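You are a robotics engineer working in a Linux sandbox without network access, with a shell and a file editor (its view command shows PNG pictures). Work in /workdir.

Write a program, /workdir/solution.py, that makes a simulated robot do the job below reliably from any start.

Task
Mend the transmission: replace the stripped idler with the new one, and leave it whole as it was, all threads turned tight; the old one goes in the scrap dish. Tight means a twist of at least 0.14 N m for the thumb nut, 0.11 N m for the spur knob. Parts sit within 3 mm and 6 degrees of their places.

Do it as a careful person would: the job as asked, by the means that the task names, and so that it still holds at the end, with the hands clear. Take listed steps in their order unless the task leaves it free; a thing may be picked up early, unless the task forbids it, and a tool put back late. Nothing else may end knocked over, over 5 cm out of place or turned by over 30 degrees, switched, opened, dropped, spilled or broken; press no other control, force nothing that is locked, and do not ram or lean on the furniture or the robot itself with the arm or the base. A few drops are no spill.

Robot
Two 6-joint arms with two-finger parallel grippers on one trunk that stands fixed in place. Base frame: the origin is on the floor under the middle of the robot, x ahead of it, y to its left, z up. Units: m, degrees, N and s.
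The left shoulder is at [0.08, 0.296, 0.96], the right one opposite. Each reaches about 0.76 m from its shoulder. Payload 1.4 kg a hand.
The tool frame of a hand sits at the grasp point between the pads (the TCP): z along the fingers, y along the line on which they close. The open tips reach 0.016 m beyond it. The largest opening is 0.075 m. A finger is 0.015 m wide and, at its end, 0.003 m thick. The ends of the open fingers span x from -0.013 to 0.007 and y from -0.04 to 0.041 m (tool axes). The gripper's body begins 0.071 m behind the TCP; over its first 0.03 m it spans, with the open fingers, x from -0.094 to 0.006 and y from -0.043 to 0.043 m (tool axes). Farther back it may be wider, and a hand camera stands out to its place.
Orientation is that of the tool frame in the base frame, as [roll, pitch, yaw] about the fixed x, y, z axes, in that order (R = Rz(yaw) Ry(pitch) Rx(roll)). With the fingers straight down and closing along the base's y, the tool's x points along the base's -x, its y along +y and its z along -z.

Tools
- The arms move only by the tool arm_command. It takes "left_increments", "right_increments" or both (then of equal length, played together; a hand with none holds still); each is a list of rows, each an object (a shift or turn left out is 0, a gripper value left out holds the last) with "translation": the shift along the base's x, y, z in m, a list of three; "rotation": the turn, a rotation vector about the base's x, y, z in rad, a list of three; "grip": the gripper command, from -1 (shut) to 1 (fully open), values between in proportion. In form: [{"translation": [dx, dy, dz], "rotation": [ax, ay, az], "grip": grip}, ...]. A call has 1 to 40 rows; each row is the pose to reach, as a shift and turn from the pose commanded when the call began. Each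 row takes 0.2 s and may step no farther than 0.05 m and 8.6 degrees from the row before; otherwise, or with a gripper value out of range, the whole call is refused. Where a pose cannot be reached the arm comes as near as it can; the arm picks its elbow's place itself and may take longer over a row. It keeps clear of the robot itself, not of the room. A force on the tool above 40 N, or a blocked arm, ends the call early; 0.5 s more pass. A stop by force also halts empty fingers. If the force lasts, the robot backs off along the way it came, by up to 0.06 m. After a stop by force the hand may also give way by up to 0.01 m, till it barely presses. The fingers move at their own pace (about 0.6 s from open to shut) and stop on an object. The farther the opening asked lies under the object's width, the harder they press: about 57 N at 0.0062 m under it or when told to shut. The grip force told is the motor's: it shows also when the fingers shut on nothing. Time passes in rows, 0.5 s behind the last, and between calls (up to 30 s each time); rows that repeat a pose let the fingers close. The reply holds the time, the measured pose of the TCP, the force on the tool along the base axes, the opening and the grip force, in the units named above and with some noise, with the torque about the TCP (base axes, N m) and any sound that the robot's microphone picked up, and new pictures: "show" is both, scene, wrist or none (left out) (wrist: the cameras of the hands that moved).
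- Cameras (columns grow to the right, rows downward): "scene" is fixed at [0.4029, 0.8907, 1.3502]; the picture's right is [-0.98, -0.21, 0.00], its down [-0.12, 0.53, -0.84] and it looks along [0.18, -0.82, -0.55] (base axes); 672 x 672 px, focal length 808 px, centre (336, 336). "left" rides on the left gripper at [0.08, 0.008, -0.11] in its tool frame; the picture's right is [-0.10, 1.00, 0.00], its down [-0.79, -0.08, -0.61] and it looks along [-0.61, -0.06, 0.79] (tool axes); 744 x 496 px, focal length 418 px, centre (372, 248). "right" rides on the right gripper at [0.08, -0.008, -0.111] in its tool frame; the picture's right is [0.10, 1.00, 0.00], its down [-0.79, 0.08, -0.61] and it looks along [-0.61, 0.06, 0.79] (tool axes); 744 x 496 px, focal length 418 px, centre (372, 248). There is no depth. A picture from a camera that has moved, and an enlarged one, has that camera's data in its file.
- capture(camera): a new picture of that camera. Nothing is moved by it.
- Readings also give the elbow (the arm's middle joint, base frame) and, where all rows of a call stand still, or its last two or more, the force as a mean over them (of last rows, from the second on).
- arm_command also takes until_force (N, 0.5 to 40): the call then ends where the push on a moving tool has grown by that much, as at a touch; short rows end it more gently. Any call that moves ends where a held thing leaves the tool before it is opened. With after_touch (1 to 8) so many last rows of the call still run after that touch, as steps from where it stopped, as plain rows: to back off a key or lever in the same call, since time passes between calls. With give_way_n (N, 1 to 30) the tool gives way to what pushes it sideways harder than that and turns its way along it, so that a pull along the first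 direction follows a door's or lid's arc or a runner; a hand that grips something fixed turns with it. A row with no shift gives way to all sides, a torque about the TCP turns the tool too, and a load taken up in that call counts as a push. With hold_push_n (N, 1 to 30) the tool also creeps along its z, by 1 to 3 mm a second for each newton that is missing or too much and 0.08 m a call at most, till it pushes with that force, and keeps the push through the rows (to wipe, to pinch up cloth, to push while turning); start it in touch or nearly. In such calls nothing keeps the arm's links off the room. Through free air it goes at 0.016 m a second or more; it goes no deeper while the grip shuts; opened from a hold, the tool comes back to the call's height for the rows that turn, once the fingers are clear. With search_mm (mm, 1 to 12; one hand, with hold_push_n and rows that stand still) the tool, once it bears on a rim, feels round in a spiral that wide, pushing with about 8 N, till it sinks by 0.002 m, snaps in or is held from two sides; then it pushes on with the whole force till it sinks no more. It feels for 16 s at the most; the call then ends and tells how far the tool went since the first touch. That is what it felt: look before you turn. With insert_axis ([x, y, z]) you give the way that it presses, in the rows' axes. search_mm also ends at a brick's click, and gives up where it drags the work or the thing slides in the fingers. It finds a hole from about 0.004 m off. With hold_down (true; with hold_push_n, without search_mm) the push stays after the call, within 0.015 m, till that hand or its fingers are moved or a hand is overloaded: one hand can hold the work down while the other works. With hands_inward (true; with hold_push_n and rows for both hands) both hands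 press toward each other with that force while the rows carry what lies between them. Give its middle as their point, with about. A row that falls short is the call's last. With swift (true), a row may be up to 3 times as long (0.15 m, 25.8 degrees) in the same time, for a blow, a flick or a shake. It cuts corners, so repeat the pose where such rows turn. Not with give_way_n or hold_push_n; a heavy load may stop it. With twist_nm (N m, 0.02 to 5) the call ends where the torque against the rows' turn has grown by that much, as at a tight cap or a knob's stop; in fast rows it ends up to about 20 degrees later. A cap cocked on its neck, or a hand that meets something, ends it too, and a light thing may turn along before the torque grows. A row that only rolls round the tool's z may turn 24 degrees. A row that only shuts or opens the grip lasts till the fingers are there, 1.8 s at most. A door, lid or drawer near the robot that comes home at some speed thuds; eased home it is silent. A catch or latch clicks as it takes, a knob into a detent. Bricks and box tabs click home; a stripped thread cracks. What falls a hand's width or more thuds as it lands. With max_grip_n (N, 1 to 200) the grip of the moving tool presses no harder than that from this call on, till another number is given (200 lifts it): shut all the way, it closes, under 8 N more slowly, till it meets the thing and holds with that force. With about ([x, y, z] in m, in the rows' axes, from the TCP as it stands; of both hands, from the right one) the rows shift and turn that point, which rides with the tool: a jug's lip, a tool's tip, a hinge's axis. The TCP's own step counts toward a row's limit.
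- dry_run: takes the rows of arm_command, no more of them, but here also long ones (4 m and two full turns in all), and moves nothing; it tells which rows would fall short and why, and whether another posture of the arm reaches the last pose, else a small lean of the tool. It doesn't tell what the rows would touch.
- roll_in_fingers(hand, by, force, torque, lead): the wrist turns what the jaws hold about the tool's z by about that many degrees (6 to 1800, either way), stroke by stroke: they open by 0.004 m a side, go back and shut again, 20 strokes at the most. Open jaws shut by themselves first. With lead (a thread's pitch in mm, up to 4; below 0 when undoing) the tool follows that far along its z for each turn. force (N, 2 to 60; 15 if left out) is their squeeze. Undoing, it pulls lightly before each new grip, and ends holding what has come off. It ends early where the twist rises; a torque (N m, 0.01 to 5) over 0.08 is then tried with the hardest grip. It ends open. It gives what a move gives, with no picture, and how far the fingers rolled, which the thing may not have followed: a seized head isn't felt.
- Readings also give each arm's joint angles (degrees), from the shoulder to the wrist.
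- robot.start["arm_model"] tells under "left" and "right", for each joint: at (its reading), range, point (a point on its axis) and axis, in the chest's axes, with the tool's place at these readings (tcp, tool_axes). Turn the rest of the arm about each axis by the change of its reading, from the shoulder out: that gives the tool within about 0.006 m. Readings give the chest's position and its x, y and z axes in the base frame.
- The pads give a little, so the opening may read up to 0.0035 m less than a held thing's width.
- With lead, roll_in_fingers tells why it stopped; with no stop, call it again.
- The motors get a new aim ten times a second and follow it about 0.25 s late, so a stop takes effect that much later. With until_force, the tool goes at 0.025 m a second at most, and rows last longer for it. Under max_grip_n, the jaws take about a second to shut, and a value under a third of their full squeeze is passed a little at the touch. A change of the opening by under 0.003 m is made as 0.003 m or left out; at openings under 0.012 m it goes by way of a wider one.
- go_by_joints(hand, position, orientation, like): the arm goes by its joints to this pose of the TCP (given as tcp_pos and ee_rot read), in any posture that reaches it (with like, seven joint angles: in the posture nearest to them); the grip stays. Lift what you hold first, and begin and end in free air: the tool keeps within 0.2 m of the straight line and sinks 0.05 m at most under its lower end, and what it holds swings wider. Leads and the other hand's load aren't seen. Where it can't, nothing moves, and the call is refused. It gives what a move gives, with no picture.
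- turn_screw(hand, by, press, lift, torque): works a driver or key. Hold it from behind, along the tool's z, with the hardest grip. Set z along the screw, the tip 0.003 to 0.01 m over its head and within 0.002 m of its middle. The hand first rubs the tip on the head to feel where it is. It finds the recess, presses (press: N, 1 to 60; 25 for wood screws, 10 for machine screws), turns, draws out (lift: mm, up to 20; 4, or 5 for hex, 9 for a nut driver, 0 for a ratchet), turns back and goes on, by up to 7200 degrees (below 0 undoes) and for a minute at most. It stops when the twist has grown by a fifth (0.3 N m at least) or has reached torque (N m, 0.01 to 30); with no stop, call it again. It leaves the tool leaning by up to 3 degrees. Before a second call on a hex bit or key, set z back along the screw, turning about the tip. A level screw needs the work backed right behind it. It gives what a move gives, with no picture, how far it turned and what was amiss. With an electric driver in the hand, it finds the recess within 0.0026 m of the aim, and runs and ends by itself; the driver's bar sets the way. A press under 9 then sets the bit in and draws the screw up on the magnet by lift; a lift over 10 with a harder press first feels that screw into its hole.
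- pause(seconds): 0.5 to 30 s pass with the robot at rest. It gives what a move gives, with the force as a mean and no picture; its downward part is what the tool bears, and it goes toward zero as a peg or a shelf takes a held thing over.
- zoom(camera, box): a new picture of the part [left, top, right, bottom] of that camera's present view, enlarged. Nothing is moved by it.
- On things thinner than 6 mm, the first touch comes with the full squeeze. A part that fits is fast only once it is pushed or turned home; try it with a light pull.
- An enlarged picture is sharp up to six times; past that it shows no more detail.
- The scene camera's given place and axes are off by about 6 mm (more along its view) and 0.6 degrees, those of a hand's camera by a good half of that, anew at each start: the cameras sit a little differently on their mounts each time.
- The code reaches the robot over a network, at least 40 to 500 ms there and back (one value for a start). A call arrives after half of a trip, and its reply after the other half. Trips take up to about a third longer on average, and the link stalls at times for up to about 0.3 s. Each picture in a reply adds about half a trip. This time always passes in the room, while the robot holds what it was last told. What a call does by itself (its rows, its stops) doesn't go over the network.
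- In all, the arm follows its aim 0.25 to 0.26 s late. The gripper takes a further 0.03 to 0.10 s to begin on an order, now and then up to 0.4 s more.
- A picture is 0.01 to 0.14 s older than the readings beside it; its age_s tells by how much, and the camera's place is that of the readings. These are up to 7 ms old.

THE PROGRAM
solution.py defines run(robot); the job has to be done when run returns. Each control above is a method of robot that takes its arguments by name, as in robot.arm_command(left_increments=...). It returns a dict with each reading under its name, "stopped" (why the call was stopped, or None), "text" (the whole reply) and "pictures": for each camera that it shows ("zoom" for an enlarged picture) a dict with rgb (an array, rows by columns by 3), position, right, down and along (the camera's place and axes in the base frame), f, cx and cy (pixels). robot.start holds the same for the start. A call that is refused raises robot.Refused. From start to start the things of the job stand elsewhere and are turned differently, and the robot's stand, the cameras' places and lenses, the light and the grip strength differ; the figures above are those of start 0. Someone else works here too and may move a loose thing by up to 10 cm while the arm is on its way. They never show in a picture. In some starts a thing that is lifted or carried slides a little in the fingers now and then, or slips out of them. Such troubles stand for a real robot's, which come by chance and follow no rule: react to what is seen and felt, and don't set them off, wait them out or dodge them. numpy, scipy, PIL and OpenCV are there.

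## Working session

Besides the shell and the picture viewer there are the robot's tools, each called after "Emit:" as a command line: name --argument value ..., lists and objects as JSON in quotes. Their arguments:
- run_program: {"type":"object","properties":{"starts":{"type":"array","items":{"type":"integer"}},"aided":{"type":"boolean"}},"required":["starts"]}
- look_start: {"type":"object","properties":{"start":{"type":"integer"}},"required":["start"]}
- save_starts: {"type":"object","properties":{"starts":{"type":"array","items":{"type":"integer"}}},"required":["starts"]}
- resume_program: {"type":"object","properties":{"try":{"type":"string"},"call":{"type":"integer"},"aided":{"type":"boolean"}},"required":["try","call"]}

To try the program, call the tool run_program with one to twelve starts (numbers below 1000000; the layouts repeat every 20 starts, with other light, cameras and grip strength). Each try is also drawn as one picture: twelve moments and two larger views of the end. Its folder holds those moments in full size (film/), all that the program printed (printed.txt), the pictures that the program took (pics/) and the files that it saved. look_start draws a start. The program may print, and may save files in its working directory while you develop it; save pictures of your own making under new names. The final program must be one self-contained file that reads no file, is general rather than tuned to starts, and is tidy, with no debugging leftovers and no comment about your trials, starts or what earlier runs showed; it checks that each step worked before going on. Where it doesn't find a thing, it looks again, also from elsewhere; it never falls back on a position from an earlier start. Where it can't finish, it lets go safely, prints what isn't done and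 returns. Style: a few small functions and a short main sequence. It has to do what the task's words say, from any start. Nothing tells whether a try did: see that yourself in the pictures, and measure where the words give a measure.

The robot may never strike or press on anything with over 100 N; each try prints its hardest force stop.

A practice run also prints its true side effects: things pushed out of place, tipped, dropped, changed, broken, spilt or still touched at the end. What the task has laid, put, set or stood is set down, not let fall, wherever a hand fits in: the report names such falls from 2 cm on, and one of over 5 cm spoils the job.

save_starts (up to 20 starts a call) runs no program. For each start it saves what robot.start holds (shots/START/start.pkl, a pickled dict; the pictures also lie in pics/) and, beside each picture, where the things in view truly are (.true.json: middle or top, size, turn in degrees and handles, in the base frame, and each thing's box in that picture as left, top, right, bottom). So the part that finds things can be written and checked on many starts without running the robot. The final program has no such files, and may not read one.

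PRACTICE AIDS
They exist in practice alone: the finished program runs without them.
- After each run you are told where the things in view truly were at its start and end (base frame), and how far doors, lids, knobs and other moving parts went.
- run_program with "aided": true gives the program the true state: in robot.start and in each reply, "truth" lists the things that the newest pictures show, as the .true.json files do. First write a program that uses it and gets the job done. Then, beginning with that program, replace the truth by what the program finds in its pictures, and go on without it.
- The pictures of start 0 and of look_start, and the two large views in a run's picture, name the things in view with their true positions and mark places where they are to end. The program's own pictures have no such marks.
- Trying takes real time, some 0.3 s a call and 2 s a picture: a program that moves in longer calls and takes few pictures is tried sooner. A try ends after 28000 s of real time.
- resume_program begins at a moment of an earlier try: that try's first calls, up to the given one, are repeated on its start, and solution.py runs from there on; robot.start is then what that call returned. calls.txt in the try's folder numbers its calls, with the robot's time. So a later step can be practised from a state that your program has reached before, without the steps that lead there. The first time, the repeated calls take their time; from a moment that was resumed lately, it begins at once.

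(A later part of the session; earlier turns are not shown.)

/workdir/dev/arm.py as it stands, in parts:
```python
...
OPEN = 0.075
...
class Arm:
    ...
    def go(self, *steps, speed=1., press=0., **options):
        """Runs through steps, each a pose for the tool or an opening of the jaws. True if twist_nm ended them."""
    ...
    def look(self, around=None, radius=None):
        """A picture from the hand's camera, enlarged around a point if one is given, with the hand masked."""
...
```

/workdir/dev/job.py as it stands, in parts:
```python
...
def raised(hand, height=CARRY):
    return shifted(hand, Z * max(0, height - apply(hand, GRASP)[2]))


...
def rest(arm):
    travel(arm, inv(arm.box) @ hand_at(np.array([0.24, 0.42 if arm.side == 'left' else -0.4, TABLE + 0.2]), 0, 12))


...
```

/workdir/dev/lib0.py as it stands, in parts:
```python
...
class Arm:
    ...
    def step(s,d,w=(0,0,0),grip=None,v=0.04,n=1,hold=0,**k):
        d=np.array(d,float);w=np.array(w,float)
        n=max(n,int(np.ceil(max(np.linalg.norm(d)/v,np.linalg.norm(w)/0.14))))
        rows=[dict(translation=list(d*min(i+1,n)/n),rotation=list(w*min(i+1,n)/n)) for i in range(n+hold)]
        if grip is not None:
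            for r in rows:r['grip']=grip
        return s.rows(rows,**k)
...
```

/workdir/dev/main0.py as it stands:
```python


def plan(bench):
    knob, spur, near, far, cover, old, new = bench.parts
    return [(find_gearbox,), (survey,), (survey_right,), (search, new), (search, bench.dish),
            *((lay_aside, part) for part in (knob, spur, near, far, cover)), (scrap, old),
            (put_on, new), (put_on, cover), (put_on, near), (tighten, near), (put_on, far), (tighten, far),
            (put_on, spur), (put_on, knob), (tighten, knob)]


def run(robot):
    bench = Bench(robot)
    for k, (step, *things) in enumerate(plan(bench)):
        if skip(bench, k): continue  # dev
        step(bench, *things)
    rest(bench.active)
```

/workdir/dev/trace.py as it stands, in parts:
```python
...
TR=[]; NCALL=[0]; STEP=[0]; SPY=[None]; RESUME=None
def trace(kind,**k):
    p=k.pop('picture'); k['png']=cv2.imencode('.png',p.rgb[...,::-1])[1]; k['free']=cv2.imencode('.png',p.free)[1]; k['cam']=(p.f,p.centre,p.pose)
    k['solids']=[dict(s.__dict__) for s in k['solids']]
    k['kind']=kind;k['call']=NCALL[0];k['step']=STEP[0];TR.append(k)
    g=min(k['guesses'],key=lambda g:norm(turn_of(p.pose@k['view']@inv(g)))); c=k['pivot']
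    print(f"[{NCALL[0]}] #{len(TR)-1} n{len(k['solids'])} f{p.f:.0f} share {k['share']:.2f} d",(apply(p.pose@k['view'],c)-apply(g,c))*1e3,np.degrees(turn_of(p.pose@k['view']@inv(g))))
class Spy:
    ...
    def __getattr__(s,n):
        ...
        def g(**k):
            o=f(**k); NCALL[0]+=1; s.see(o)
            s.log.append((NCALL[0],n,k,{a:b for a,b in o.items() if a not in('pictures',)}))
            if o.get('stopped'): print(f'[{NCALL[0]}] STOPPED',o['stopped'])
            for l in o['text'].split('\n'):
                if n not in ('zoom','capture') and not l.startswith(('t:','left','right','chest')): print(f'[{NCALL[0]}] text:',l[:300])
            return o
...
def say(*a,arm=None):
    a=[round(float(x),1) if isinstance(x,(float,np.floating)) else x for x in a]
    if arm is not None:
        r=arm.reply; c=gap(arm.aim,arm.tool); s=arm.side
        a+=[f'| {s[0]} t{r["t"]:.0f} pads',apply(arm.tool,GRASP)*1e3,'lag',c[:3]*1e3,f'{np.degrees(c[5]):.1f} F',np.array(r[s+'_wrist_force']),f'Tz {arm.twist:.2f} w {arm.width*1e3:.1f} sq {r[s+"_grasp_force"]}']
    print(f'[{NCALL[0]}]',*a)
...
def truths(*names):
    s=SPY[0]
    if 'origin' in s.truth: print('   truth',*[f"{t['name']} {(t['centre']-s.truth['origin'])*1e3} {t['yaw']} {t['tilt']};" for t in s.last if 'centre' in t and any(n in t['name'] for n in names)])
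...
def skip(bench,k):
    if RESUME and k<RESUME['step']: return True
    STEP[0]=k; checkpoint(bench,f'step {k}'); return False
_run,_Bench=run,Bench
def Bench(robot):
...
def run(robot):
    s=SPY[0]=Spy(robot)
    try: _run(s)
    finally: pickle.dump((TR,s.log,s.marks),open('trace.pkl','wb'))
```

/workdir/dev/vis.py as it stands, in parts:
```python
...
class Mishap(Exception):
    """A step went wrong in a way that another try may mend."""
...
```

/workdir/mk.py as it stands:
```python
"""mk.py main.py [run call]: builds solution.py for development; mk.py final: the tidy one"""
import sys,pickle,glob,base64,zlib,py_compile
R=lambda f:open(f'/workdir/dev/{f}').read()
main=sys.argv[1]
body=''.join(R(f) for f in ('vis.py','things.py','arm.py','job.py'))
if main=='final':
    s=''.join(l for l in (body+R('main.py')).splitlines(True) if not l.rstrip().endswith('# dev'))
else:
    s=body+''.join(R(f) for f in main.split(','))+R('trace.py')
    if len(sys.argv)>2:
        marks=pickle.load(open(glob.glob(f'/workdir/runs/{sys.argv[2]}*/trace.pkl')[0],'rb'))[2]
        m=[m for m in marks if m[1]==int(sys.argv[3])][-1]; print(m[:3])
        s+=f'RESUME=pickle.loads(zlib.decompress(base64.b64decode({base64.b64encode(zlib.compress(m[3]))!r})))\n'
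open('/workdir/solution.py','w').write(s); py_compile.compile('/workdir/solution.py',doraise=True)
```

```bash
cd /workdir && grep -v -e text: -e 'grip ' -e 'stroke 0' runs/021_start2/printed.txt | cut -c1-190 | head -120
```

```text
[734] #0 n22 f418 share 0.95 d [ 0.2  0.9 -0.5] [-0.1 -0.2 -0.1]
   truth thumb nut [ 0. 70. 53.] -120.0 0; thumb nut [-149.   33.    7.] -120.0 0;
[735] #1 n2 f2208 share 0.99 d [-0.3 -0.   0.3] [-0.2 -0.3 -0. ]
[735] height left thumb nut 0.1 [-0.2 -0.   0.3]
[735] == step 0
[737] #2 n2 f1887 share 0.99 d [-4.2 -0.1  1.7] [-0.1 -0.2  0. ]
[737] seen right thumb nut [-4.1 -0.2  1.7 -0.1 -0.2  0. ] err [-4.4  1.4  2.2] yaw -120.0 tilt 0
[743] == holding right thumb nut
[745] #3 n22 f418 share 0.97 d [ 0.7 -2.9  0.1] [-0.3 -0.3 -0.2]
[746] #4 n2 f2273 share 1.00 d [-0.1 -0.   0.9] [ 0.2 -0.3  0. ]
[746] in hand right thumb nut [ 0.   0.   0.9  0.2 -0.3  0. ] err [-1.1 -0.1  1.3] yaw -74.0 tilt 1
[750] #5 n22 f418 share 0.95 d [-0.7  0.8  0.8] [-0.2 -0.2 -0.1]
[750] == over right thumb nut
[751]   feel 0 [ -1.3 -69.1  55.1] 119.9 | l t1192 pads [ -1.1 -69.   64.7] lag [-0.4 -0.1 -2.1] 0.7 F [ 2.6 -2.5 -0.6] Tz -0.03 w 18.5 sq 51.4
[752]   feel 1 [ -0.3 -70.4  55.5] 119.9 | l t1193 pads [ -0.1 -70.3  65.1] lag [-0.1 -0.9  1.4] 0.8 F [-2.3  2.1 -0.6] Tz 0.02 w 18.5 sq 50.9
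[753]   feel 2 [  0.2 -70.3  54.4] 119.9 | l t1194 pads [  0.3 -70.2  64. ] lag [ 0.2 -1.   3.2] 0.8 F [ 0.9 -1.1  0.7] Tz 0.02 w 18.5 sq 51.2
[754]   feel 3 [ -0.2 -70.7  54. ] 119.9 | l t1194 pads [ -0.  -70.5  63.6] lag [ 0.1 -1.6  5.8] 0.9 F [ 0.6 -0.5  2.8] Tz 0.00 w 18.5 sq 50.5
[755]   feel 4 [ -0.9 -70.3  51.7] 119.6 | l t1195 pads [ -0.7 -70.2  61.3] lag [-0.5 -1.8  6.6] 0.6 F [0.8 0.4 3.1] Tz -0.02 w 18.5 sq 51.1
[756]   slide [ -0.3 -69.2  51.1] | l t1196 pads [ -0.2 -69.   60.7] lag [ 0.6 -0.1 10. ] -0.3 F [-6.4  4.6  1.4] Tz -0.08 w 18.5 sq 51.2
[757]   slide [ -1.1 -70.2  51.2] | l t1198 pads [ -1.  -70.2  60.8] lag [-0.3 -1.3 14. ] -0.3 F [-1.2  1.   3.9] Tz -0.10 w 18.5 sq 50.5
[758]   slide [  0.  -69.   51.1] | l t1199 pads [  0.  -68.9  60.7] lag [ 0.8 -0.  17.8] -0.4 F [-4.9  2.7  4.6] Tz -0.08 w 18.5 sq 50.9
[759]   slide [  0.1 -68.7  50.7] | l t1201 pads [  0.1 -68.6  60.3] lag [ 0.8  0.3 21.5] -0.6 F [-4.7  3.2  5.8] Tz -0.03 w 18.5 sq 51.1
[759] home? -1.3
[763] #6 n24 f418 share 0.95 d [ 0.   0.7 -0.7] [-0.3 -0.1  0. ]
   truth thumb nut [ 0. 70. 53.] -120.0 0; thumb nut [  0. -70.  59.] -77.0 0;
[764] #7 n2 f2118 share 0.99 d [-0.5 -0.2  0.4] [-0.  -0.1  0. ]
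[764] height right thumb nut 6.0 [-0.5 -0.2  6.4]
[764] == step 1
[764] take hold right thumb nut 25 [30, 15, 0, -15, -30, -45, -60, -75, -90]
[766] #8 n24 f418 share 0.95 d [0.7 0.  0.1] [-0.2 -0.1 -0. ]
[855] STOPPED stopped in row 4 (left hand): the torque grew by the amount asked; the commanded pose is now the measured one
[855] stroke 1 9.0 46.0 | l t1446 pads [  0.2 -69.1  58.1] lag [0. 0. 0.] 0.0 F [-1.   1.1 -3.2] Tz 0.01 w 18.3 sq 51.3
[859] STOPPED stopped in row 3 (left hand): the torque grew by the amount asked; the commanded pose is now the measured one
[859] stroke 2 24.6 46.0 | l t1451 pads [  1.5 -68.4  57.6] lag [0. 0. 0.] -0.0 F [-4.1  2.1 -0.5] Tz -0.11 w 18.5 sq 51.5
[862] #9 n24 f418 share 0.95 d [-0.  -0.1  0.6] [-0.  -0.2  0. ]
   truth thumb nut [ 0. 70. 53.] -120.0 0; thumb nut [  0. -70.  53.] -105.0 0;
[863] #10 n2 f2185 share 0.98 d [-0.7 -0.1  0.7] [ 0.1 -0.1 -0. ]
[863] height right thumb nut 0.1 [-0.6 -0.1  0.7]
[863] == step 2
[865] #11 n48 f1214 share 0.92 d [ 5.1  4.  -2. ] [0.3 0.3 0.4]
[865] #12 n2 f1214 share 0.78 d [ 0. -0.  0.] [-0.1 -0.3  0.2]
[865] seen spur gear [ 5.   4.  -2.   0.4  0.2 56. ] err [-0.6  1.  -2. ] yaw -45.0 tilt 0
[873] == holding spur gear
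[875] #13 n24 f418 share 0.92 d [-0.1  0.5 -2.5] [ 0.4 -0.1 -0.1]
[876] #14 n48 f1287 share 0.95 d [ 0.5 -0.9  0.5] [0.4 0.2 0.3]
[876] #15 n2 f1287 share 0.98 d [0. 0. 0.] [-0.1 -0.2 -0.4]
[876] in hand spur gear [ 0.4 -0.8  0.5  0.3  0.2  5.3] err [0.1 0.  0.6] yaw -86.0 tilt 0
[880] #16 n24 f418 share 0.93 d [-0.4 -0.8 -0.3] [ 0.1 -0.2 -0. ]
[881] == over spur gear
[882]   feel 0 [-0.5 29.5 60.4] 59.9 | l t1471 pads [-0.1 29.1 74.7] lag [ 1.  -0.1  3.6] 0.4 F [ 0.1  0.3 -0.2] Tz 0.02 w 16.2 sq 50.9
[883]   feel 1 [ 0.1 30.1 58.8] 59.9 | l t1472 pads [ 0.4 29.7 73.2] lag [1.3 0.2 5.1] 0.4 F [ 6.2 -2.4  1.8] Tz 0.01 w 16.2 sq 51.0
[884]   feel 2 [-0.1 29.6 57.1] 59.9 | l t1472 pads [ 0.2 29.3 71.4] lag [ 1.1 -0.2  6.3] 0.3 F [1.  0.6 0.7] Tz 0.03 w 16.2 sq 51.2
[885]   feel 3 [-0.8 29.8 52.7] 59.9 | l t1473 pads [-0.5 29.4 67. ] lag [ 0.5 -0.4  4.9] 0.3 F [ 0.3 -0.2  1. ] Tz 0.02 w 16.2 sq 51.0
[886]   slide [-0.4 28.6 49.6] | l t1474 pads [-0.1 28.2 63.9] lag [ 1.4 -1.1  5.8] -0.2 F [1.3 0.5 2.4] Tz -0.10 w 16.2 sq 50.8
[887]   slide [ 0.8 29.3 50. ] | l t1476 pads [ 1.1 29.  64.3] lag [ 2.6 -0.4 10.2] 0.4 F [ 4.8 -1.5  3.1] Tz -0.09 w 16.2 sq 50.9
[888]   slide [ 0.4 28.9 49.6] | l t1477 pads [ 0.7 28.6 64. ] lag [ 2.2 -0.7 13.9] 0.0 F [1.7 0.3 3. ] Tz -0.11 w 16.2 sq 50.9
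[889]   slide [ 0.5 28.9 49.8] | l t1479 pads [ 0.6 28.6 64.1] lag [ 2.1 -0.7 18. ] -0.0 F [ 4.6 -1.6  6.5] Tz -0.13 w 16.2 sq 51.3
[889] home? 0.8
[893] #17 n26 f418 share 0.89 d [-0.   0.2  0.8] [-0.  -0.2  0.1]
   truth top gear [ 0. 30. 40.] -92.0 0; spur gear [ 1. 30. 56.] -92.0 0;
[894] #18 n48 f1292 share 0.88 d [0.6 0.4 0.8] [-0.3  0.2 -0.1]
[894] #19 n2 f1292 share 0.80 d [-0.  0. -0.] [-0.   0.1  0.3]
[894] height spur gear 0.8 [0.6 0.3 0.8]
[894] == step 3
[896] #20 n2 f1759 share 0.96 d [-2.6 -1.4 -0. ] [0.1 0.5 0. ]
[896] seen spur knob [-2.7 -1.4 -0.   0.1  0.5  0. ] err [-1.   0.1 -0. ] yaw -146.0 tilt 0
[910] == holding spur knob
[912] #21 n26 f418 share 0.83 d [ 0.7  2.5 -0.4] [-0.1  0.3  0.2]
[913] #22 n2 f2009 share 0.81 d [-0.6 -0.5  1.1] [ 0.1 -0.5  0.1]
[913] in hand spur knob [-0.5 -0.5  1.1  0.1 -0.5  0.1] err [-1.3 -1.4  0.8] yaw -88.0 tilt 1
[918] #23 n26 f418 share 0.85 d [-0.4 -0.5  0.3] [ 0.1 -0.  -0.2]
[919] == over spur knob
[920]   feel 0 [ 0.5 30.6 75.2] 135.8 | l t1504 pads [ 1.5 31.6 82.4] lag [ 0.3 -0.9  3.5] 0.6 F [ 4.8 -2.9  1.6] Tz 0.05 w 22.4 sq 50.8
[921]   feel 1 [ 0.3 30.2 72.4] 135.4 | l t1505 pads [ 1.3 31.3 79.5] lag [ 0.3 -0.9  3.7] 0.3 F [ 0.6 -0.5  1.9] Tz 0.04 w 22.4 sq 51.6
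[922]   feel 2 [ 0.3 30.3 72.3] 135.4 | l t1506 pads [ 1.3 31.4 79.4] lag [ 0.5 -0.6  6.6] 0.2 F [ 1.6 -2.2  1.2] Tz 0.05 w 22.4 sq 51.5
[923]   feel 3 [ 0.2 30.4 72.1] 135.4 | l t1507 pads [ 1.3 31.5 79.2] lag [ 0.8 -0.5  9.4] 0.1 F [ 2.1 -2.7  3.8] Tz 0.08 w 22.4 sq 50.9
[924]   feel 4 [-0.9 29.6 69.5] 135.3 | l t1508 pads [ 0.1 30.7 76.6] lag [ 0.2 -1.2  9.8] -0.1 F [-4.9  1.9  1.6] Tz -0.01 w 22.4 sq 51.3
[925]   slide [-0.7 29.9 69.6] | l t1510 pads [ 0.4 31.  76.7] lag [-1.4 -1.5 13.9] -0.4 F [-1.6 -0.1  3.6] Tz -0.07 w 22.4 sq 50.5
[926]   slide [-0.6 30.4 69.1] | l t1511 pads [ 0.4 31.4 76.2] lag [-1.3 -1.  17.3] -0.5 F [-10.2   4.    5.4] Tz -0.09 w 22.4 sq 51.0
[927]   slide [-0.9 29.6 69.2] | l t1512 pads [ 0.2 30.7 76.4] lag [-1.6 -1.7 21.5] -0.7 F [-0.6 -0.6  7.2] Tz -0.09 w 22.4 sq 50.9
[927] home? 0.2
[931] #24 n28 f418 share 0.81 d [0.6 0.9 0.5] [-0.2  0.2  0.2]
   truth spur knob [ 0. 30. 76.] -90.0 0;
[932] #25 n2 f1899 share 0.91 d [-0.4 -0.3  1. ] [-0.   0.1 -0. ]
[932] height spur knob 6.6 [-0.5 -0.3  7. ]
[932] == step 4
[932] take hold spur knob 20 [45, 30, 15, 0, -15, -30, -45, -60, -75, -90]
[934] #26 n28 f418 share 0.84 d [-0.5 -1.  -0.3] [-0.1  0.1 -0.3]
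[1002] STOPPED stopped in row 17 (left hand): the torque grew by the amount asked; the commanded pose is now the measured one
[1002] stroke 1 -79.5 63.0 | l t1725 pads [-1.  26.4 72.5] lag [0. 0. 0.] -0.0 F [0.9 0.1 0.4] Tz -0.08 w 22.8 sq 50.3
[1007] STOPPED stopped in row 3 (left hand): the torque grew by the amount asked; the commanded pose is now the measured one
[1007] stroke 2 37.2 63.0 | l t1733 pads [ 1.  31.1 71.5] lag [0. 0. 0.] -0.0 F [-5.4  1.9 -2.2] Tz -0.08 w 22.8 sq 50.7
[1010] #27 n28 f418 share 0.80 d [0.4 0.  0.4] [0.  0.1 0.1]
   truth spur knob [ 0. 30. 70.] -84.0 0;
[1011] #28 n2 f1977 share 0.95 d [-0.3 -0.1  0.8] [ 0.1  0.  -0. ]
[1011] height spur knob 0.5 [-0.3 -0.1  0.8]
```

View /workdir/runs/021_start2/film.png

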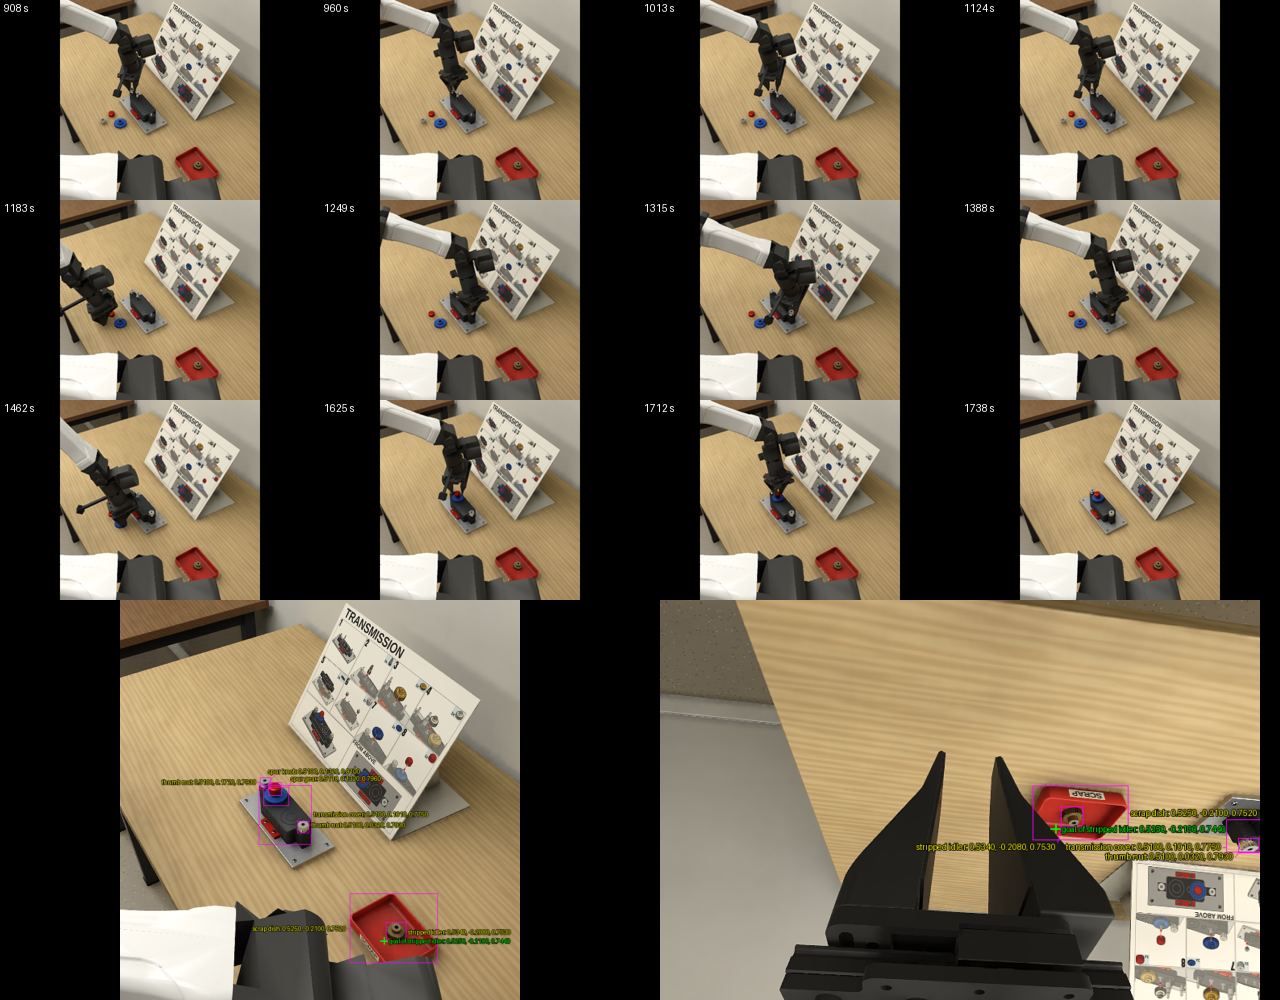

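```bash
cd /workdir && python3 - <<'EOF'
p='dev/main0.py'; s=open(p).read()
a=s.index('def run')
s=s[:a]+'''def recover(bench):
    """Lifts the hand clear after a mishap. A loose part that it still holds stays in it."""
    arm = bench.active
    if not arm.part or arm.part.fitted or arm.width < 0.6 * arm.part.width:
        arm.part = None
        arm.go(min(OPEN, max(arm.width + 0.012, 0.02)))
    arm.go(raised(arm.aim), speed=0.15)


def attempt(bench, step, *things):
    for tries in range(3):
        try:
            if tries:
                recover(bench)
            return step(bench, *things)
        except Mishap as mishap:
            say('MISHAP', mishap, arm=bench.active)  # dev
            bench.active.look()  # dev
            bench.active.robot.capture(camera='scene')  # dev
            truths('')  # dev
    raise Mishap('gave up')


def run(robot):
    bench = Bench(robot)
    for k, (step, *things) in enumerate(plan(bench)):
        if skip(bench, k): continue  # dev
        attempt(bench, step, *things)
    rest(bench.active)
'''
open(p,'w').write(s)
p='dev/trace.py'; s=open(p).read()
s=s.replace("if n not in ('zoom','capture') and not l.startswith(('t:','left','right','chest'))","if n not in ('zoom','capture') and not l.startswith(('t:','left','right','chest','stopped'))")
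s=s.replace("""    try: _run(s)
    finally: pickle.dump((TR,s.log,s.marks),open('trace.pkl','wb'))""","""    import sys,io,traceback
    out=sys.stdout; sys.stdout=io.StringIO()
    try: _run(s)
    except Exception: traceback.print_exc(file=sys.stdout); print('FAILED at step',STEP[0])
    finally:
        txt=sys.stdout.getvalue(); sys.stdout=out; open('log.txt','w').write(txt)
        pickle.dump((TR,s.log,s.marks),open('trace.pkl','wb'))
        print('\\n'.join(l[:110] for l in txt.split('\\n') if any(w in l for w in ('MISHAP','FAILED','Error','text:')))[-700:])""")
open(p,'w').write(s)
EOF
python3 mk.py main0.py
```

```text
(no output)
```

Emit:
run_program --starts '[0,1,3,4,5,6,7,8,9,10,13,19]' --aided true

```text
start 0: the program ran to its end; ended at 825 s after 395 calls; force stops 0; side effects: none; picture: runs/022_start0/film.png
truly, at the start (base frame, m): idler middle [0.559, 0.036, 0.749], turned 127.0 degrees; transmission cover middle [0.56, 0.202, 0.775], turned -90.0 degrees; spur gear middle [0.56, 0.232, 0.796], turned -90.0 degrees; thumb nut middle [0.56, 0.272, 0.793], turned -90.0 degrees; thumb nut middle [0.56, 0.132, 0.793], turned -90.0 degrees; spur knob middle [0.56, 0.232, 0.81], turned -90.0 degrees; gear scrap top [0.528, -0.086, 0.744], turned -138.0 degrees; scrap dish middle [0.528, -0.086, 0.752], turned -138.0 degrees
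truly, at the end (base frame, m): top gear middle [0.56, 0.232, 0.78], turned -90.0 degrees; idler middle [0.559, 0.036, 0.749], turned 127.0 degrees; transmission cover middle [0.561, 0.202, 0.775], turned -90.0 degrees; spur gear middle [0.453, 0.19, 0.747], turned -45.0 degrees; thumb nut middle [0.437, 0.295, 0.747], turned -15.0 degrees; thumb nut middle [0.404, 0.249, 0.747], turned -75.0 degrees; spur knob middle [0.451, 0.25, 0.747], turned -16.0 degrees; gear scrap top [0.528, -0.086, 0.744], turned -138.0 degrees; scrap dish middle [0.528, -0.086, 0.752], turned -138.0 degrees; leaflet middle [0.771, 0.297, 0.873], turned -103.0 degrees
IndexError: list index out of range
FAILED at step 9

start 1: the program ran to its end; ended at 941 s after 564 calls; force stops 0; side effects: none; picture: runs/022_start1/film.png
truly, at the start (base frame, m): idler middle [0.286, 0.04, 0.749], turned -134.0 degrees; transmission cover middle [0.41, 0.102, 0.775], turned -90.0 degrees; spur gear middle [0.41, 0.132, 0.796], turned -90.0 degrees; thumb nut middle [0.41, 0.172, 0.793], turned -90.0 degrees; thumb nut middle [0.41, 0.032, 0.793], turned -90.0 degrees; spur knob middle [0.41, 0.132, 0.81], turned -90.0 degrees; gear scrap top [0.442, -0.207, 0.744], turned -76.0 degrees; scrap dish middle [0.442, -0.207, 0.752], turned -76.0 degrees
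truly, at the end (base frame, m): output gear middle [0.41, 0.073, 0.771], turned -90.0 degrees; idler middle [0.286, 0.04, 0.749], turned -134.0 degrees; spur gear middle [0.306, 0.206, 0.747], turned -44.0 degrees; thumb nut middle [0.336, 0.106, 0.747], turned -164.0 degrees; thumb nut middle [0.243, 0.131, 0.75], turned 96.0 degrees; spur knob middle [0.306, 0.148, 0.747], turned -149.0 degrees; stripped idler middle [0.278, 0.153, 0.754], turned 12.0 degrees; gear scrap top [0.442, -0.207, 0.744], turned -76.0 degrees; scrap dish middle [0.442, -0.207, 0.752], turned -76.0 degrees; leaflet middle [0.712, 0.115, 0.873], turned -74.0 degrees
[488] MISHAP the stripped idler was not found | r t842 pads [  45.9 -189.8   91.3] lag [-26.9 215.  -77.6] 18.
[520] text: the left forearm leant on something, up to 5 N
[526] MISHAP the stripped idler was not found | r t891 pads [ 101.  -371.8  171.2] lag [28.8 34.6  2.6] -2.2 F
[562] MISHAP the stripped idler was not found | r t940 pads [ 101.5 -375.2  171.5] lag [29.2 31.2  3. ] -2.5 F
FAILED at step 10

start 3: the program ran to its end; ended at 1225 s after 680 calls; force stops 0; side effects: none; picture: runs/022_start3/film.png
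truly, at the start (base frame, m): idler middle [0.337, 0.302, 0.749], turned -113.0 degrees; transmission cover middle [0.51, 0.202, 0.775], turned -90.0 degrees; spur gear middle [0.51, 0.232, 0.796], turned -90.0 degrees; thumb nut middle [0.51, 0.272, 0.793], turned -90.0 degrees; thumb nut middle [0.51, 0.132, 0.793], turned -90.0 degrees; spur knob middle [0.51, 0.232, 0.81], turned -90.0 degrees; gear scrap top [0.498, -0.032, 0.744], turned 52.0 degrees; scrap dish middle [0.498, -0.032, 0.752], turned 52.0 degrees
truly, at the end (base frame, m): top gear middle [0.51, 0.232, 0.78], turned -90.0 degrees; transmission cover middle [0.511, 0.201, 0.775], turned -90.0 degrees; spur gear middle [0.407, 0.187, 0.747], turned -45.0 degrees; thumb nut middle [0.51, 0.272, 0.793], turned 22.0 degrees; thumb nut middle [0.608, 0.131, 0.75], turned -90.0 degrees; spur knob middle [0.408, 0.249, 0.747], turned -134.0 degrees; stripped idler middle [0.499, -0.034, 0.753], turned -4.0 degrees; gear scrap top [0.498, -0.032, 0.744], turned 52.0 degrees; scrap dish middle [0.498, -0.032, 0.752], turned 52.0 degrees; leaflet middle [0.764, 0.196, 0.873], turned -99.0 degrees
[656] MISHAP the fingers missed the right thumb nut | l t1201 pads [ -0.9 -69.1  61.2] lag [-1.3  2.  -3.6] 0.
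[667] MISHAP the fingers missed the right thumb nut | l t1212 pads [ -0.5 -69.7  62.6] lag [ 0.5 -0.2  3.3] 0.
[678] MISHAP the fingers missed the right thumb nut | l t1224 pads [ -0.5 -69.4  60.6] lag [-0.1 -0.6  1.5] 0.
FAILED at step 16

start 4: the program ran to its end; ended at 991 s after 583 calls; force stops 0; side effects: none; picture: runs/022_start4/film.png
truly, at the start (base frame, m): idler middle [0.442, -0.056, 0.749], turned 21.0 degrees; transmission cover middle [0.41, 0.102, 0.775], turned -90.0 degrees; spur gear middle [0.41, 0.132, 0.796], turned -90.0 degrees; thumb nut middle [0.41, 0.172, 0.793], turned -90.0 degrees; thumb nut middle [0.41, 0.032, 0.793], turned -90.0 degrees; spur knob middle [0.41, 0.132, 0.81], turned -90.0 degrees; gear scrap top [0.579, -0.105, 0.744], turned -120.0 degrees; leaflet middle [0.68, 0.211, 0.873], turned -84.0 degrees; scrap dish middle [0.579, -0.105, 0.752], turned -120.0 degrees
truly, at the end (base frame, m): top gear middle [0.41, 0.132, 0.78], turned -91.0 degrees; output gear middle [0.41, 0.073, 0.771], turned -90.0 degrees; idler middle [0.442, -0.056, 0.749], turned 21.0 degrees; transmission cover middle [0.386, 0.316, 0.75], turned 0.0 degrees; spur gear middle [0.311, 0.215, 0.747], turned -46.0 degrees; thumb nut middle [0.321, 0.106, 0.747], turned -165.0 degrees; thumb nut middle [0.287, 0.153, 0.747], turned 44.0 degrees; spur knob middle [0.308, 0.15, 0.747], turned -165.0 degrees; stripped idler middle [0.279, 0.177, 0.749], turned -11.0 degrees; gear scrap top [0.579, -0.105, 0.744], turned -120.0 degrees
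[49] MISHAP the scrap dish was not found | l t70 pads [109.4 250.6 172.1] lag [-2.  -0.2  1.7] 0.0 F [-7.7 -1.
[473] MISHAP the stripped idler could not be picked up | r t860 pads [-294.9  -16.8  254.6] lag [-113.8  -25.1
[519] MISHAP the fingers missed the stripped idler | r t910 pads [-142.4    2.2  161.5] lag [-305.4 -992.8 113
[581] MISHAP the stripped idler was not found | r t990 pads [-128.1 -778.7  209.4] lag [-221.1 -355.1   36. ] 
FAILED at step 10

start 5: the program ran to its end; ended at 872 s after 500 calls; force stops 0; side effects: none; picture: runs/022_start5/film.png
truly, at the start (base frame, m): idler middle [0.53, 0.12, 0.749], turned -153.0 degrees; transmission cover middle [0.46, 0.252, 0.775], turned -90.0 degrees; spur gear middle [0.46, 0.282, 0.796], turned -90.0 degrees; thumb nut middle [0.46, 0.322, 0.793], turned -90.0 degrees; thumb nut middle [0.46, 0.182, 0.793], turned -90.0 degrees; spur knob middle [0.46, 0.282, 0.81], turned -90.0 degrees; gear scrap top [0.54, -0.082, 0.744], turned -63.0 degrees; scrap dish middle [0.54, -0.082, 0.752], turned -63.0 degrees
truly, at the end (base frame, m): top gear middle [0.46, 0.282, 0.78], turned -91.0 degrees; output gear middle [0.46, 0.223, 0.771], turned -90.0 degrees; idler middle [0.53, 0.12, 0.749], turned -153.0 degrees; transmission cover middle [0.328, 0.45, 0.75], turned 15.0 degrees; spur gear middle [0.357, 0.244, 0.747], turned -46.0 degrees; thumb nut middle [0.399, 0.287, 0.747], turned -133.0 degrees; thumb nut middle [0.372, 0.345, 0.747], turned -135.0 degrees; spur knob middle [0.355, 0.3, 0.747], turned -134.0 degrees; stripped idler middle [0.277, 0.241, 0.749], turned -15.0 degrees; gear scrap top [0.54, -0.082, 0.744], turned -63.0 degrees; scrap dish middle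 [0.54, -0.082, 0.752], turned -63.0 degrees
[424] MISHAP the stripped idler was not found | r t770 pads [  58.8 -554.1  189.5] lag [-1.5 -2.2 16. ] 0.2 F 
[460] MISHAP the stripped idler was not found | r t820 pads [  56.7 -553.7  187.8] lag [-2.3 -0.8 14.3] 0.1 F 
[498] MISHAP the stripped idler was not found | r t872 pads [  57.4 -553.8  189.2] lag [-0.9 -0.6 15.7] 0.1 F 
FAILED at step 10

start 6: the program ran to its end; ended at 844 s after 520 calls; force stops 0; side effects: worn idler was dropped, not set down; picture: runs/022_start6/film.png
truly, at the start (base frame, m): idler middle [0.305, -0.043, 0.749], turned -52.0 degrees; transmission cover middle [0.41, 0.102, 0.775], turned -90.0 degrees; spur gear middle [0.41, 0.132, 0.796], turned -90.0 degrees; thumb nut middle [0.41, 0.172, 0.793], turned -90.0 degrees; thumb nut middle [0.41, 0.032, 0.793], turned -90.0 degrees; spur knob middle [0.41, 0.132, 0.81], turned -90.0 degrees; gear scrap top [0.469, -0.237, 0.744], turned -57.0 degrees; leaflet middle [0.615, 0.226, 0.873], turned -88.0 degrees; scrap dish middle [0.469, -0.237, 0.752], turned -57.0 degrees
truly, at the end (base frame, m): top gear middle [0.41, 0.132, 0.78], turned -90.0 degrees; output gear middle [0.41, 0.073, 0.771], turned -90.0 degrees; idler middle [0.305, -0.043, 0.749], turned -52.0 degrees; transmission cover middle [0.235, 0.33, 0.75], turned 45.0 degrees; spur gear middle [0.304, 0.086, 0.747], turned -62.0 degrees; thumb nut middle [0.328, 0.192, 0.747], turned -115.0 degrees; thumb nut middle [0.257, 0.176, 0.747], turned 163.0 degrees; spur knob middle [0.305, 0.151, 0.747], turned -150.0 degrees; stripped idler middle [0.348, 0.125, 0.752], turned 130.0 degrees; gear scrap top [0.469, -0.237, 0.744], turned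 -57.0 degrees; scrap dish middle [0.469, -0.237, 0.752], turned -57.0 degrees
[371] text: heard: thud
[415] text: heard: thud
[446] MISHAP the stripped idler was not found | r t768 pads [  83.3 -407.8  172.2] lag [ 0.9 -0.5 -0.7] 0.4 F 
[482] MISHAP the stripped idler was not found | r t806 pads [  82.4 -408.5  174.1] lag [-0.  -1.2  1.2] 0.2 F 
[518] MISHAP the stripped idler was not found | r t844 pads [  83.3 -408.2  174.1] lag [ 0.9 -0.9  1.1] 0.2 F 
FAILED at step 10

start 7: the program ran to its end; ended at 268 s after 144 calls; force stops 0; side effects: spur knob is still touched; picture: runs/022_start7/film.png
truly, at the start (base frame, m): idler middle [0.324, -0.003, 0.749], turned 34.0 degrees; transmission cover middle [0.36, 0.152, 0.775], turned -90.0 degrees; spur gear middle [0.36, 0.182, 0.796], turned -90.0 degrees; thumb nut middle [0.36, 0.222, 0.793], turned -90.0 degrees; thumb nut middle [0.36, 0.082, 0.793], turned -90.0 degrees; spur knob middle [0.36, 0.182, 0.81], turned -90.0 degrees; gear scrap top [0.462, -0.045, 0.744], turned -99.0 degrees; scrap dish middle [0.462, -0.045, 0.752], turned -99.0 degrees; leaflet middle [0.639, 0.17, 0.873], turned -87.0 degrees
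truly, at the end (base frame, m): idler middle [0.324, -0.003, 0.749], turned 34.0 degrees; transmission cover middle [0.36, 0.152, 0.775], turned -90.0 degrees; spur gear middle [0.36, 0.182, 0.796], turned -90.0 degrees; thumb nut middle [0.36, 0.222, 0.793], turned -86.0 degrees; thumb nut middle [0.36, 0.082, 0.793], turned -90.0 degrees; spur knob middle [0.256, 0.202, 0.782], turned -41.0 degrees; gear scrap top [0.462, -0.045, 0.744], turned -99.0 degrees; scrap dish middle [0.462, -0.045, 0.752], turned -99.0 degrees; leaflet middle [0.639, 0.17, 0.873], turned -87.0 degrees
[52] MISHAP the left arm was stopped: stopped in row 4 (left hand): the held thing left the tool; the commande
[137] MISHAP the spur knob does not sit well in the fingers | l t262 pads [-104.8   52.7   43.9] lag [ 0.9  2.
[142] MISHAP the spur knob does not sit well in the fingers | l t267 pads [-103.3   51.3   44.4] lag [ 2.3  1.
FAILED at step 5

start 8: the program ran to its end; ended at 1111 s after 600 calls; force stops 2, the hardest at 40 N; side effects: none; picture: runs/022_start8/film.png
truly, at the start (base frame, m): idler middle [0.283, 0.011, 0.749], turned 175.0 degrees; transmission cover middle [0.41, 0.202, 0.775], turned -90.0 degrees; spur gear middle [0.41, 0.232, 0.796], turned -90.0 degrees; thumb nut middle [0.41, 0.272, 0.793], turned -90.0 degrees; thumb nut middle [0.41, 0.132, 0.793], turned -90.0 degrees; spur knob middle [0.41, 0.232, 0.81], turned -90.0 degrees; gear scrap top [0.4, 0.007, 0.744], turned -24.0 degrees; scrap dish middle [0.4, 0.007, 0.752], turned -24.0 degrees; leaflet middle [0.627, 0.219, 0.873], turned -85.0 degrees
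truly, at the end (base frame, m): top gear middle [0.41, 0.232, 0.78], turned -90.0 degrees; transmission cover middle [0.41, 0.201, 0.775], turned -90.0 degrees; spur gear middle [0.307, 0.188, 0.747], turned -45.0 degrees; thumb nut middle [0.322, 0.296, 0.747], turned -1.0 degrees; thumb nut middle [0.258, 0.236, 0.747], turned -150.0 degrees; spur knob middle [0.309, 0.252, 0.747], turned -150.0 degrees; stripped idler middle [0.404, 0.007, 0.753], turned 0.0 degrees; gear scrap top [0.401, 0.007, 0.744], turned -24.0 degrees
s so far: 2, the hardest at 40 N
[577] text: stops so far: 2, the hardest at 40 N
[579] text: stops so far: 2, the hardest at 40 N
[581] text: stops so far: 2, the hardest at 40 N
[583] text: stops so far: 2, the hardest at 40 N
[585] text: stops so far: 2, the hardest at 40 N
[587] text: stops so far: 2, the hardest at 40 N
[589] text: stops so far: 2, the hardest at 40 N
[591] text: stops so far: 2, the hardest at 40 N
[593] text: stops so far: 2, the hardest at 40 N
[595] text: stops so far: 2, the hardest at 40 N
[597] text: stops so far: 2, the hardest at 40 N
[598] MISHAP the left thumb nut could not be picked up | l t1109 pads [-196.8  169.1  318.4] lag [-21.2  69.1 
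FAILED at step 13

start 9: the program ran to its end; ended at 1104 s after 671 calls; force stops 3, the hardest at 43 N; side effects: none; picture: runs/022_start9/film.png
truly, at the start (base frame, m): idler middle [0.394, 0.073, 0.749], turned -170.0 degrees; transmission cover middle [0.41, 0.202, 0.775], turned -90.0 degrees; spur gear middle [0.41, 0.232, 0.796], turned -90.0 degrees; thumb nut middle [0.41, 0.272, 0.793], turned -90.0 degrees; thumb nut middle [0.41, 0.132, 0.793], turned -90.0 degrees; spur knob middle [0.41, 0.232, 0.81], turned -90.0 degrees; gear scrap top [0.357, -0.076, 0.744], turned 175.0 degrees; scrap dish middle [0.357, -0.076, 0.752], turned 175.0 degrees; leaflet middle [0.653, 0.194, 0.873], turned -89.0 degrees
truly, at the end (base frame, m): top gear middle [0.41, 0.232, 0.78], turned -87.0 degrees; output gear middle [0.41, 0.173, 0.771], turned -90.0 degrees; idler middle [0.41, 0.209, 0.771], turned 130.0 degrees; transmission cover middle [0.273, 0.4, 0.75], turned 14.0 degrees; spur gear middle [0.309, 0.19, 0.747], turned -44.0 degrees; thumb nut middle [0.322, 0.295, 0.747], turned -134.0 degrees; thumb nut middle [0.257, 0.25, 0.747], turned -149.0 degrees; spur knob middle [0.307, 0.25, 0.747], turned -149.0 degrees; stripped idler middle [0.361, -0.081, 0.753], turned -2.0 degrees; gear scrap top [0.357, -0.076, 0.744], turned 175.0 degrees; scrap dish middle [0.357, -0.076, 0.752], turned 175.0 degrees
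s so far: 3, the hardest at 43 N
[649] text: stops so far: 3, the hardest at 43 N
[651] text: stops so far: 3, the hardest at 43 N
[653] text: stops so far: 3, the hardest at 43 N
[655] text: stops so far: 3, the hardest at 43 N
[657] text: stops so far: 3, the hardest at 43 N
[659] text: stops so far: 3, the hardest at 43 N
[661] text: stops so far: 3, the hardest at 43 N
[663] text: stops so far: 3, the hardest at 43 N
[665] text: stops so far: 3, the hardest at 43 N
[667] text: stops so far: 3, the hardest at 43 N
[668] text: stops so far: 3, the hardest at 43 N
[669] MISHAP the cover was not found | r t1103 pads [  78.2 -508.6  174.7] lag [-0.3 -1.7 -0.4] 0.3 F [-3.7  0
FAILED at step 12

start 10: the program ran to its end; ended at 1652 s after 928 calls; force stops 0; side effects: none; picture: runs/022_start10/film.png
truly, at the start (base frame, m): idler middle [0.545, -0.096, 0.749], turned -59.0 degrees; transmission cover middle [0.51, 0.052, 0.775], turned -90.0 degrees; spur gear middle [0.51, 0.082, 0.796], turned -90.0 degrees; thumb nut middle [0.51, 0.122, 0.793], turned -90.0 degrees; thumb nut middle [0.51, -0.018, 0.793], turned -90.0 degrees; spur knob middle [0.51, 0.082, 0.81], turned -90.0 degrees; scrap dish middle [0.534, -0.265, 0.752], turned -66.0 degrees
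truly, at the end (base frame, m): top gear middle [0.51, 0.082, 0.78], turned -90.0 degrees; transmission cover middle [0.511, 0.051, 0.775], turned -90.0 degrees; spur gear middle [0.51, 0.082, 0.796], turned -89.0 degrees; thumb nut middle [0.51, 0.122, 0.793], turned -121.0 degrees; thumb nut middle [0.51, -0.018, 0.793], turned -69.0 degrees; spur knob middle [0.653, 0.186, 0.752], turned 54.0 degrees; stripped idler middle [0.534, -0.268, 0.753], turned -60.0 degrees; gear scrap top [0.534, -0.265, 0.744], turned -66.0 degrees; leaflet middle [0.78, 0.008, 0.873], turned -90.0 degrees; scrap dish middle [0.534, -0.265, 0.752], turned -66.0 degrees
[904] MISHAP the fingers missed the spur knob | l t1629 pads [-0.6 30.  74.9] lag [-0.5  1.  -0.6] 0.9 F [-6.8
[915] MISHAP the fingers missed the spur knob | l t1640 pads [-0.3 30.3 75.7] lag [-0.2 -0.7  1.6] 1.0 F [1.2 
[926] MISHAP the fingers missed the spur knob | l t1652 pads [-0.5 30.5 74.9] lag [-0.2  0.1  0.7] 0.9 F [-3.1
FAILED at step 19

start 13: the program ran to its end; ended at 996 s after 605 calls; force stops 0; side effects: none; picture: runs/022_start13/film.png
truly, at the start (base frame, m): idler middle [0.301, 0.028, 0.749], turned -29.0 degrees; transmission cover middle [0.51, 0.052, 0.775], turned -90.0 degrees; spur gear middle [0.51, 0.082, 0.796], turned -90.0 degrees; thumb nut middle [0.51, 0.122, 0.793], turned -90.0 degrees; thumb nut middle [0.51, -0.018, 0.793], turned -90.0 degrees; spur knob middle [0.51, 0.082, 0.81], turned -90.0 degrees; gear scrap top [0.392, -0.148, 0.744], turned -89.0 degrees; scrap dish middle [0.392, -0.148, 0.752], turned -89.0 degrees; leaflet middle [0.709, 0.022, 0.873], turned -78.0 degrees
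truly, at the end (base frame, m): top gear middle [0.51, 0.082, 0.78], turned -89.0 degrees; transmission cover middle [0.511, 0.051, 0.775], turned -90.0 degrees; spur gear middle [0.409, 0.042, 0.747], turned -60.0 degrees; thumb nut middle [0.568, 0.093, 0.75], turned 1.0 degrees; thumb nut middle [0.362, 0.098, 0.747], turned -91.0 degrees; spur knob middle [0.408, 0.102, 0.747], turned -16.0 degrees; stripped idler middle [0.392, -0.149, 0.753], turned -62.0 degrees; gear scrap top [0.392, -0.148, 0.744], turned -89.0 degrees; leaflet middle [0.709, 0.022, 0.873], turned -78.0 degrees; scrap dish middle [0.392, -0.148, 0.752], turned -89.0 degrees
[572] MISHAP the fingers missed the left thumb nut | l t965 pads [ 0.2 69.7 63.3] lag [1.7 1.5 1.1] -0.1 F [-0
[583] MISHAP the fingers missed the left thumb nut | l t976 pads [-0.8 70.6 62.1] lag [0.3 2.4 1.2] -0.1 F [-1
[603] MISHAP the fingers missed the left thumb nut | l t995 pads [-0.1 70.5 62.5] lag [2.2 1.6 1.3] -0.0 F [ 0
FAILED at step 14

start 19: the program ran to its end; ended at 245 s after 136 calls; force stops 0; side effects: spur knob is still touched; picture: runs/022_start19/film.png
truly, at the start (base frame, m): idler middle [0.495, 0.158, 0.749], turned -149.0 degrees; transmission cover middle [0.36, 0.152, 0.775], turned -90.0 degrees; spur gear middle [0.36, 0.182, 0.796], turned -90.0 degrees; thumb nut middle [0.36, 0.222, 0.793], turned -90.0 degrees; thumb nut middle [0.36, 0.082, 0.793], turned -90.0 degrees; spur knob middle [0.36, 0.182, 0.81], turned -90.0 degrees; gear scrap top [0.337, -0.056, 0.744], turned 111.0 degrees; scrap dish middle [0.337, -0.056, 0.752], turned 111.0 degrees; leaflet middle [0.642, 0.23, 0.873], turned -94.0 degrees
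truly, at the end (base frame, m): idler middle [0.495, 0.158, 0.749], turned -149.0 degrees; transmission cover middle [0.36, 0.152, 0.775], turned -90.0 degrees; spur gear middle [0.36, 0.182, 0.796], turned -90.0 degrees; thumb nut middle [0.36, 0.222, 0.794], turned -69.0 degrees; spur knob middle [0.256, 0.2, 0.783], turned -148.0 degrees; gear scrap top [0.337, -0.056, 0.744], turned 111.0 degrees; scrap dish middle [0.337, -0.056, 0.752], turned 111.0 degrees; leaflet middle [0.642, 0.23, 0.873], turned -94.0 degrees
[41] MISHAP the left arm was stopped: stopped in row 7 (left hand): the held thing left the tool; the commande
[129] MISHAP the spur knob does not sit well in the fingers | l t239 pads [-103.9   51.3   44.7] lag [ 1.9  1.
[134] MISHAP the spur knob does not sit well in the fingers | l t245 pads [-103.6   49.7   45.4] lag [ 2.2 -0.
FAILED at step 5
```

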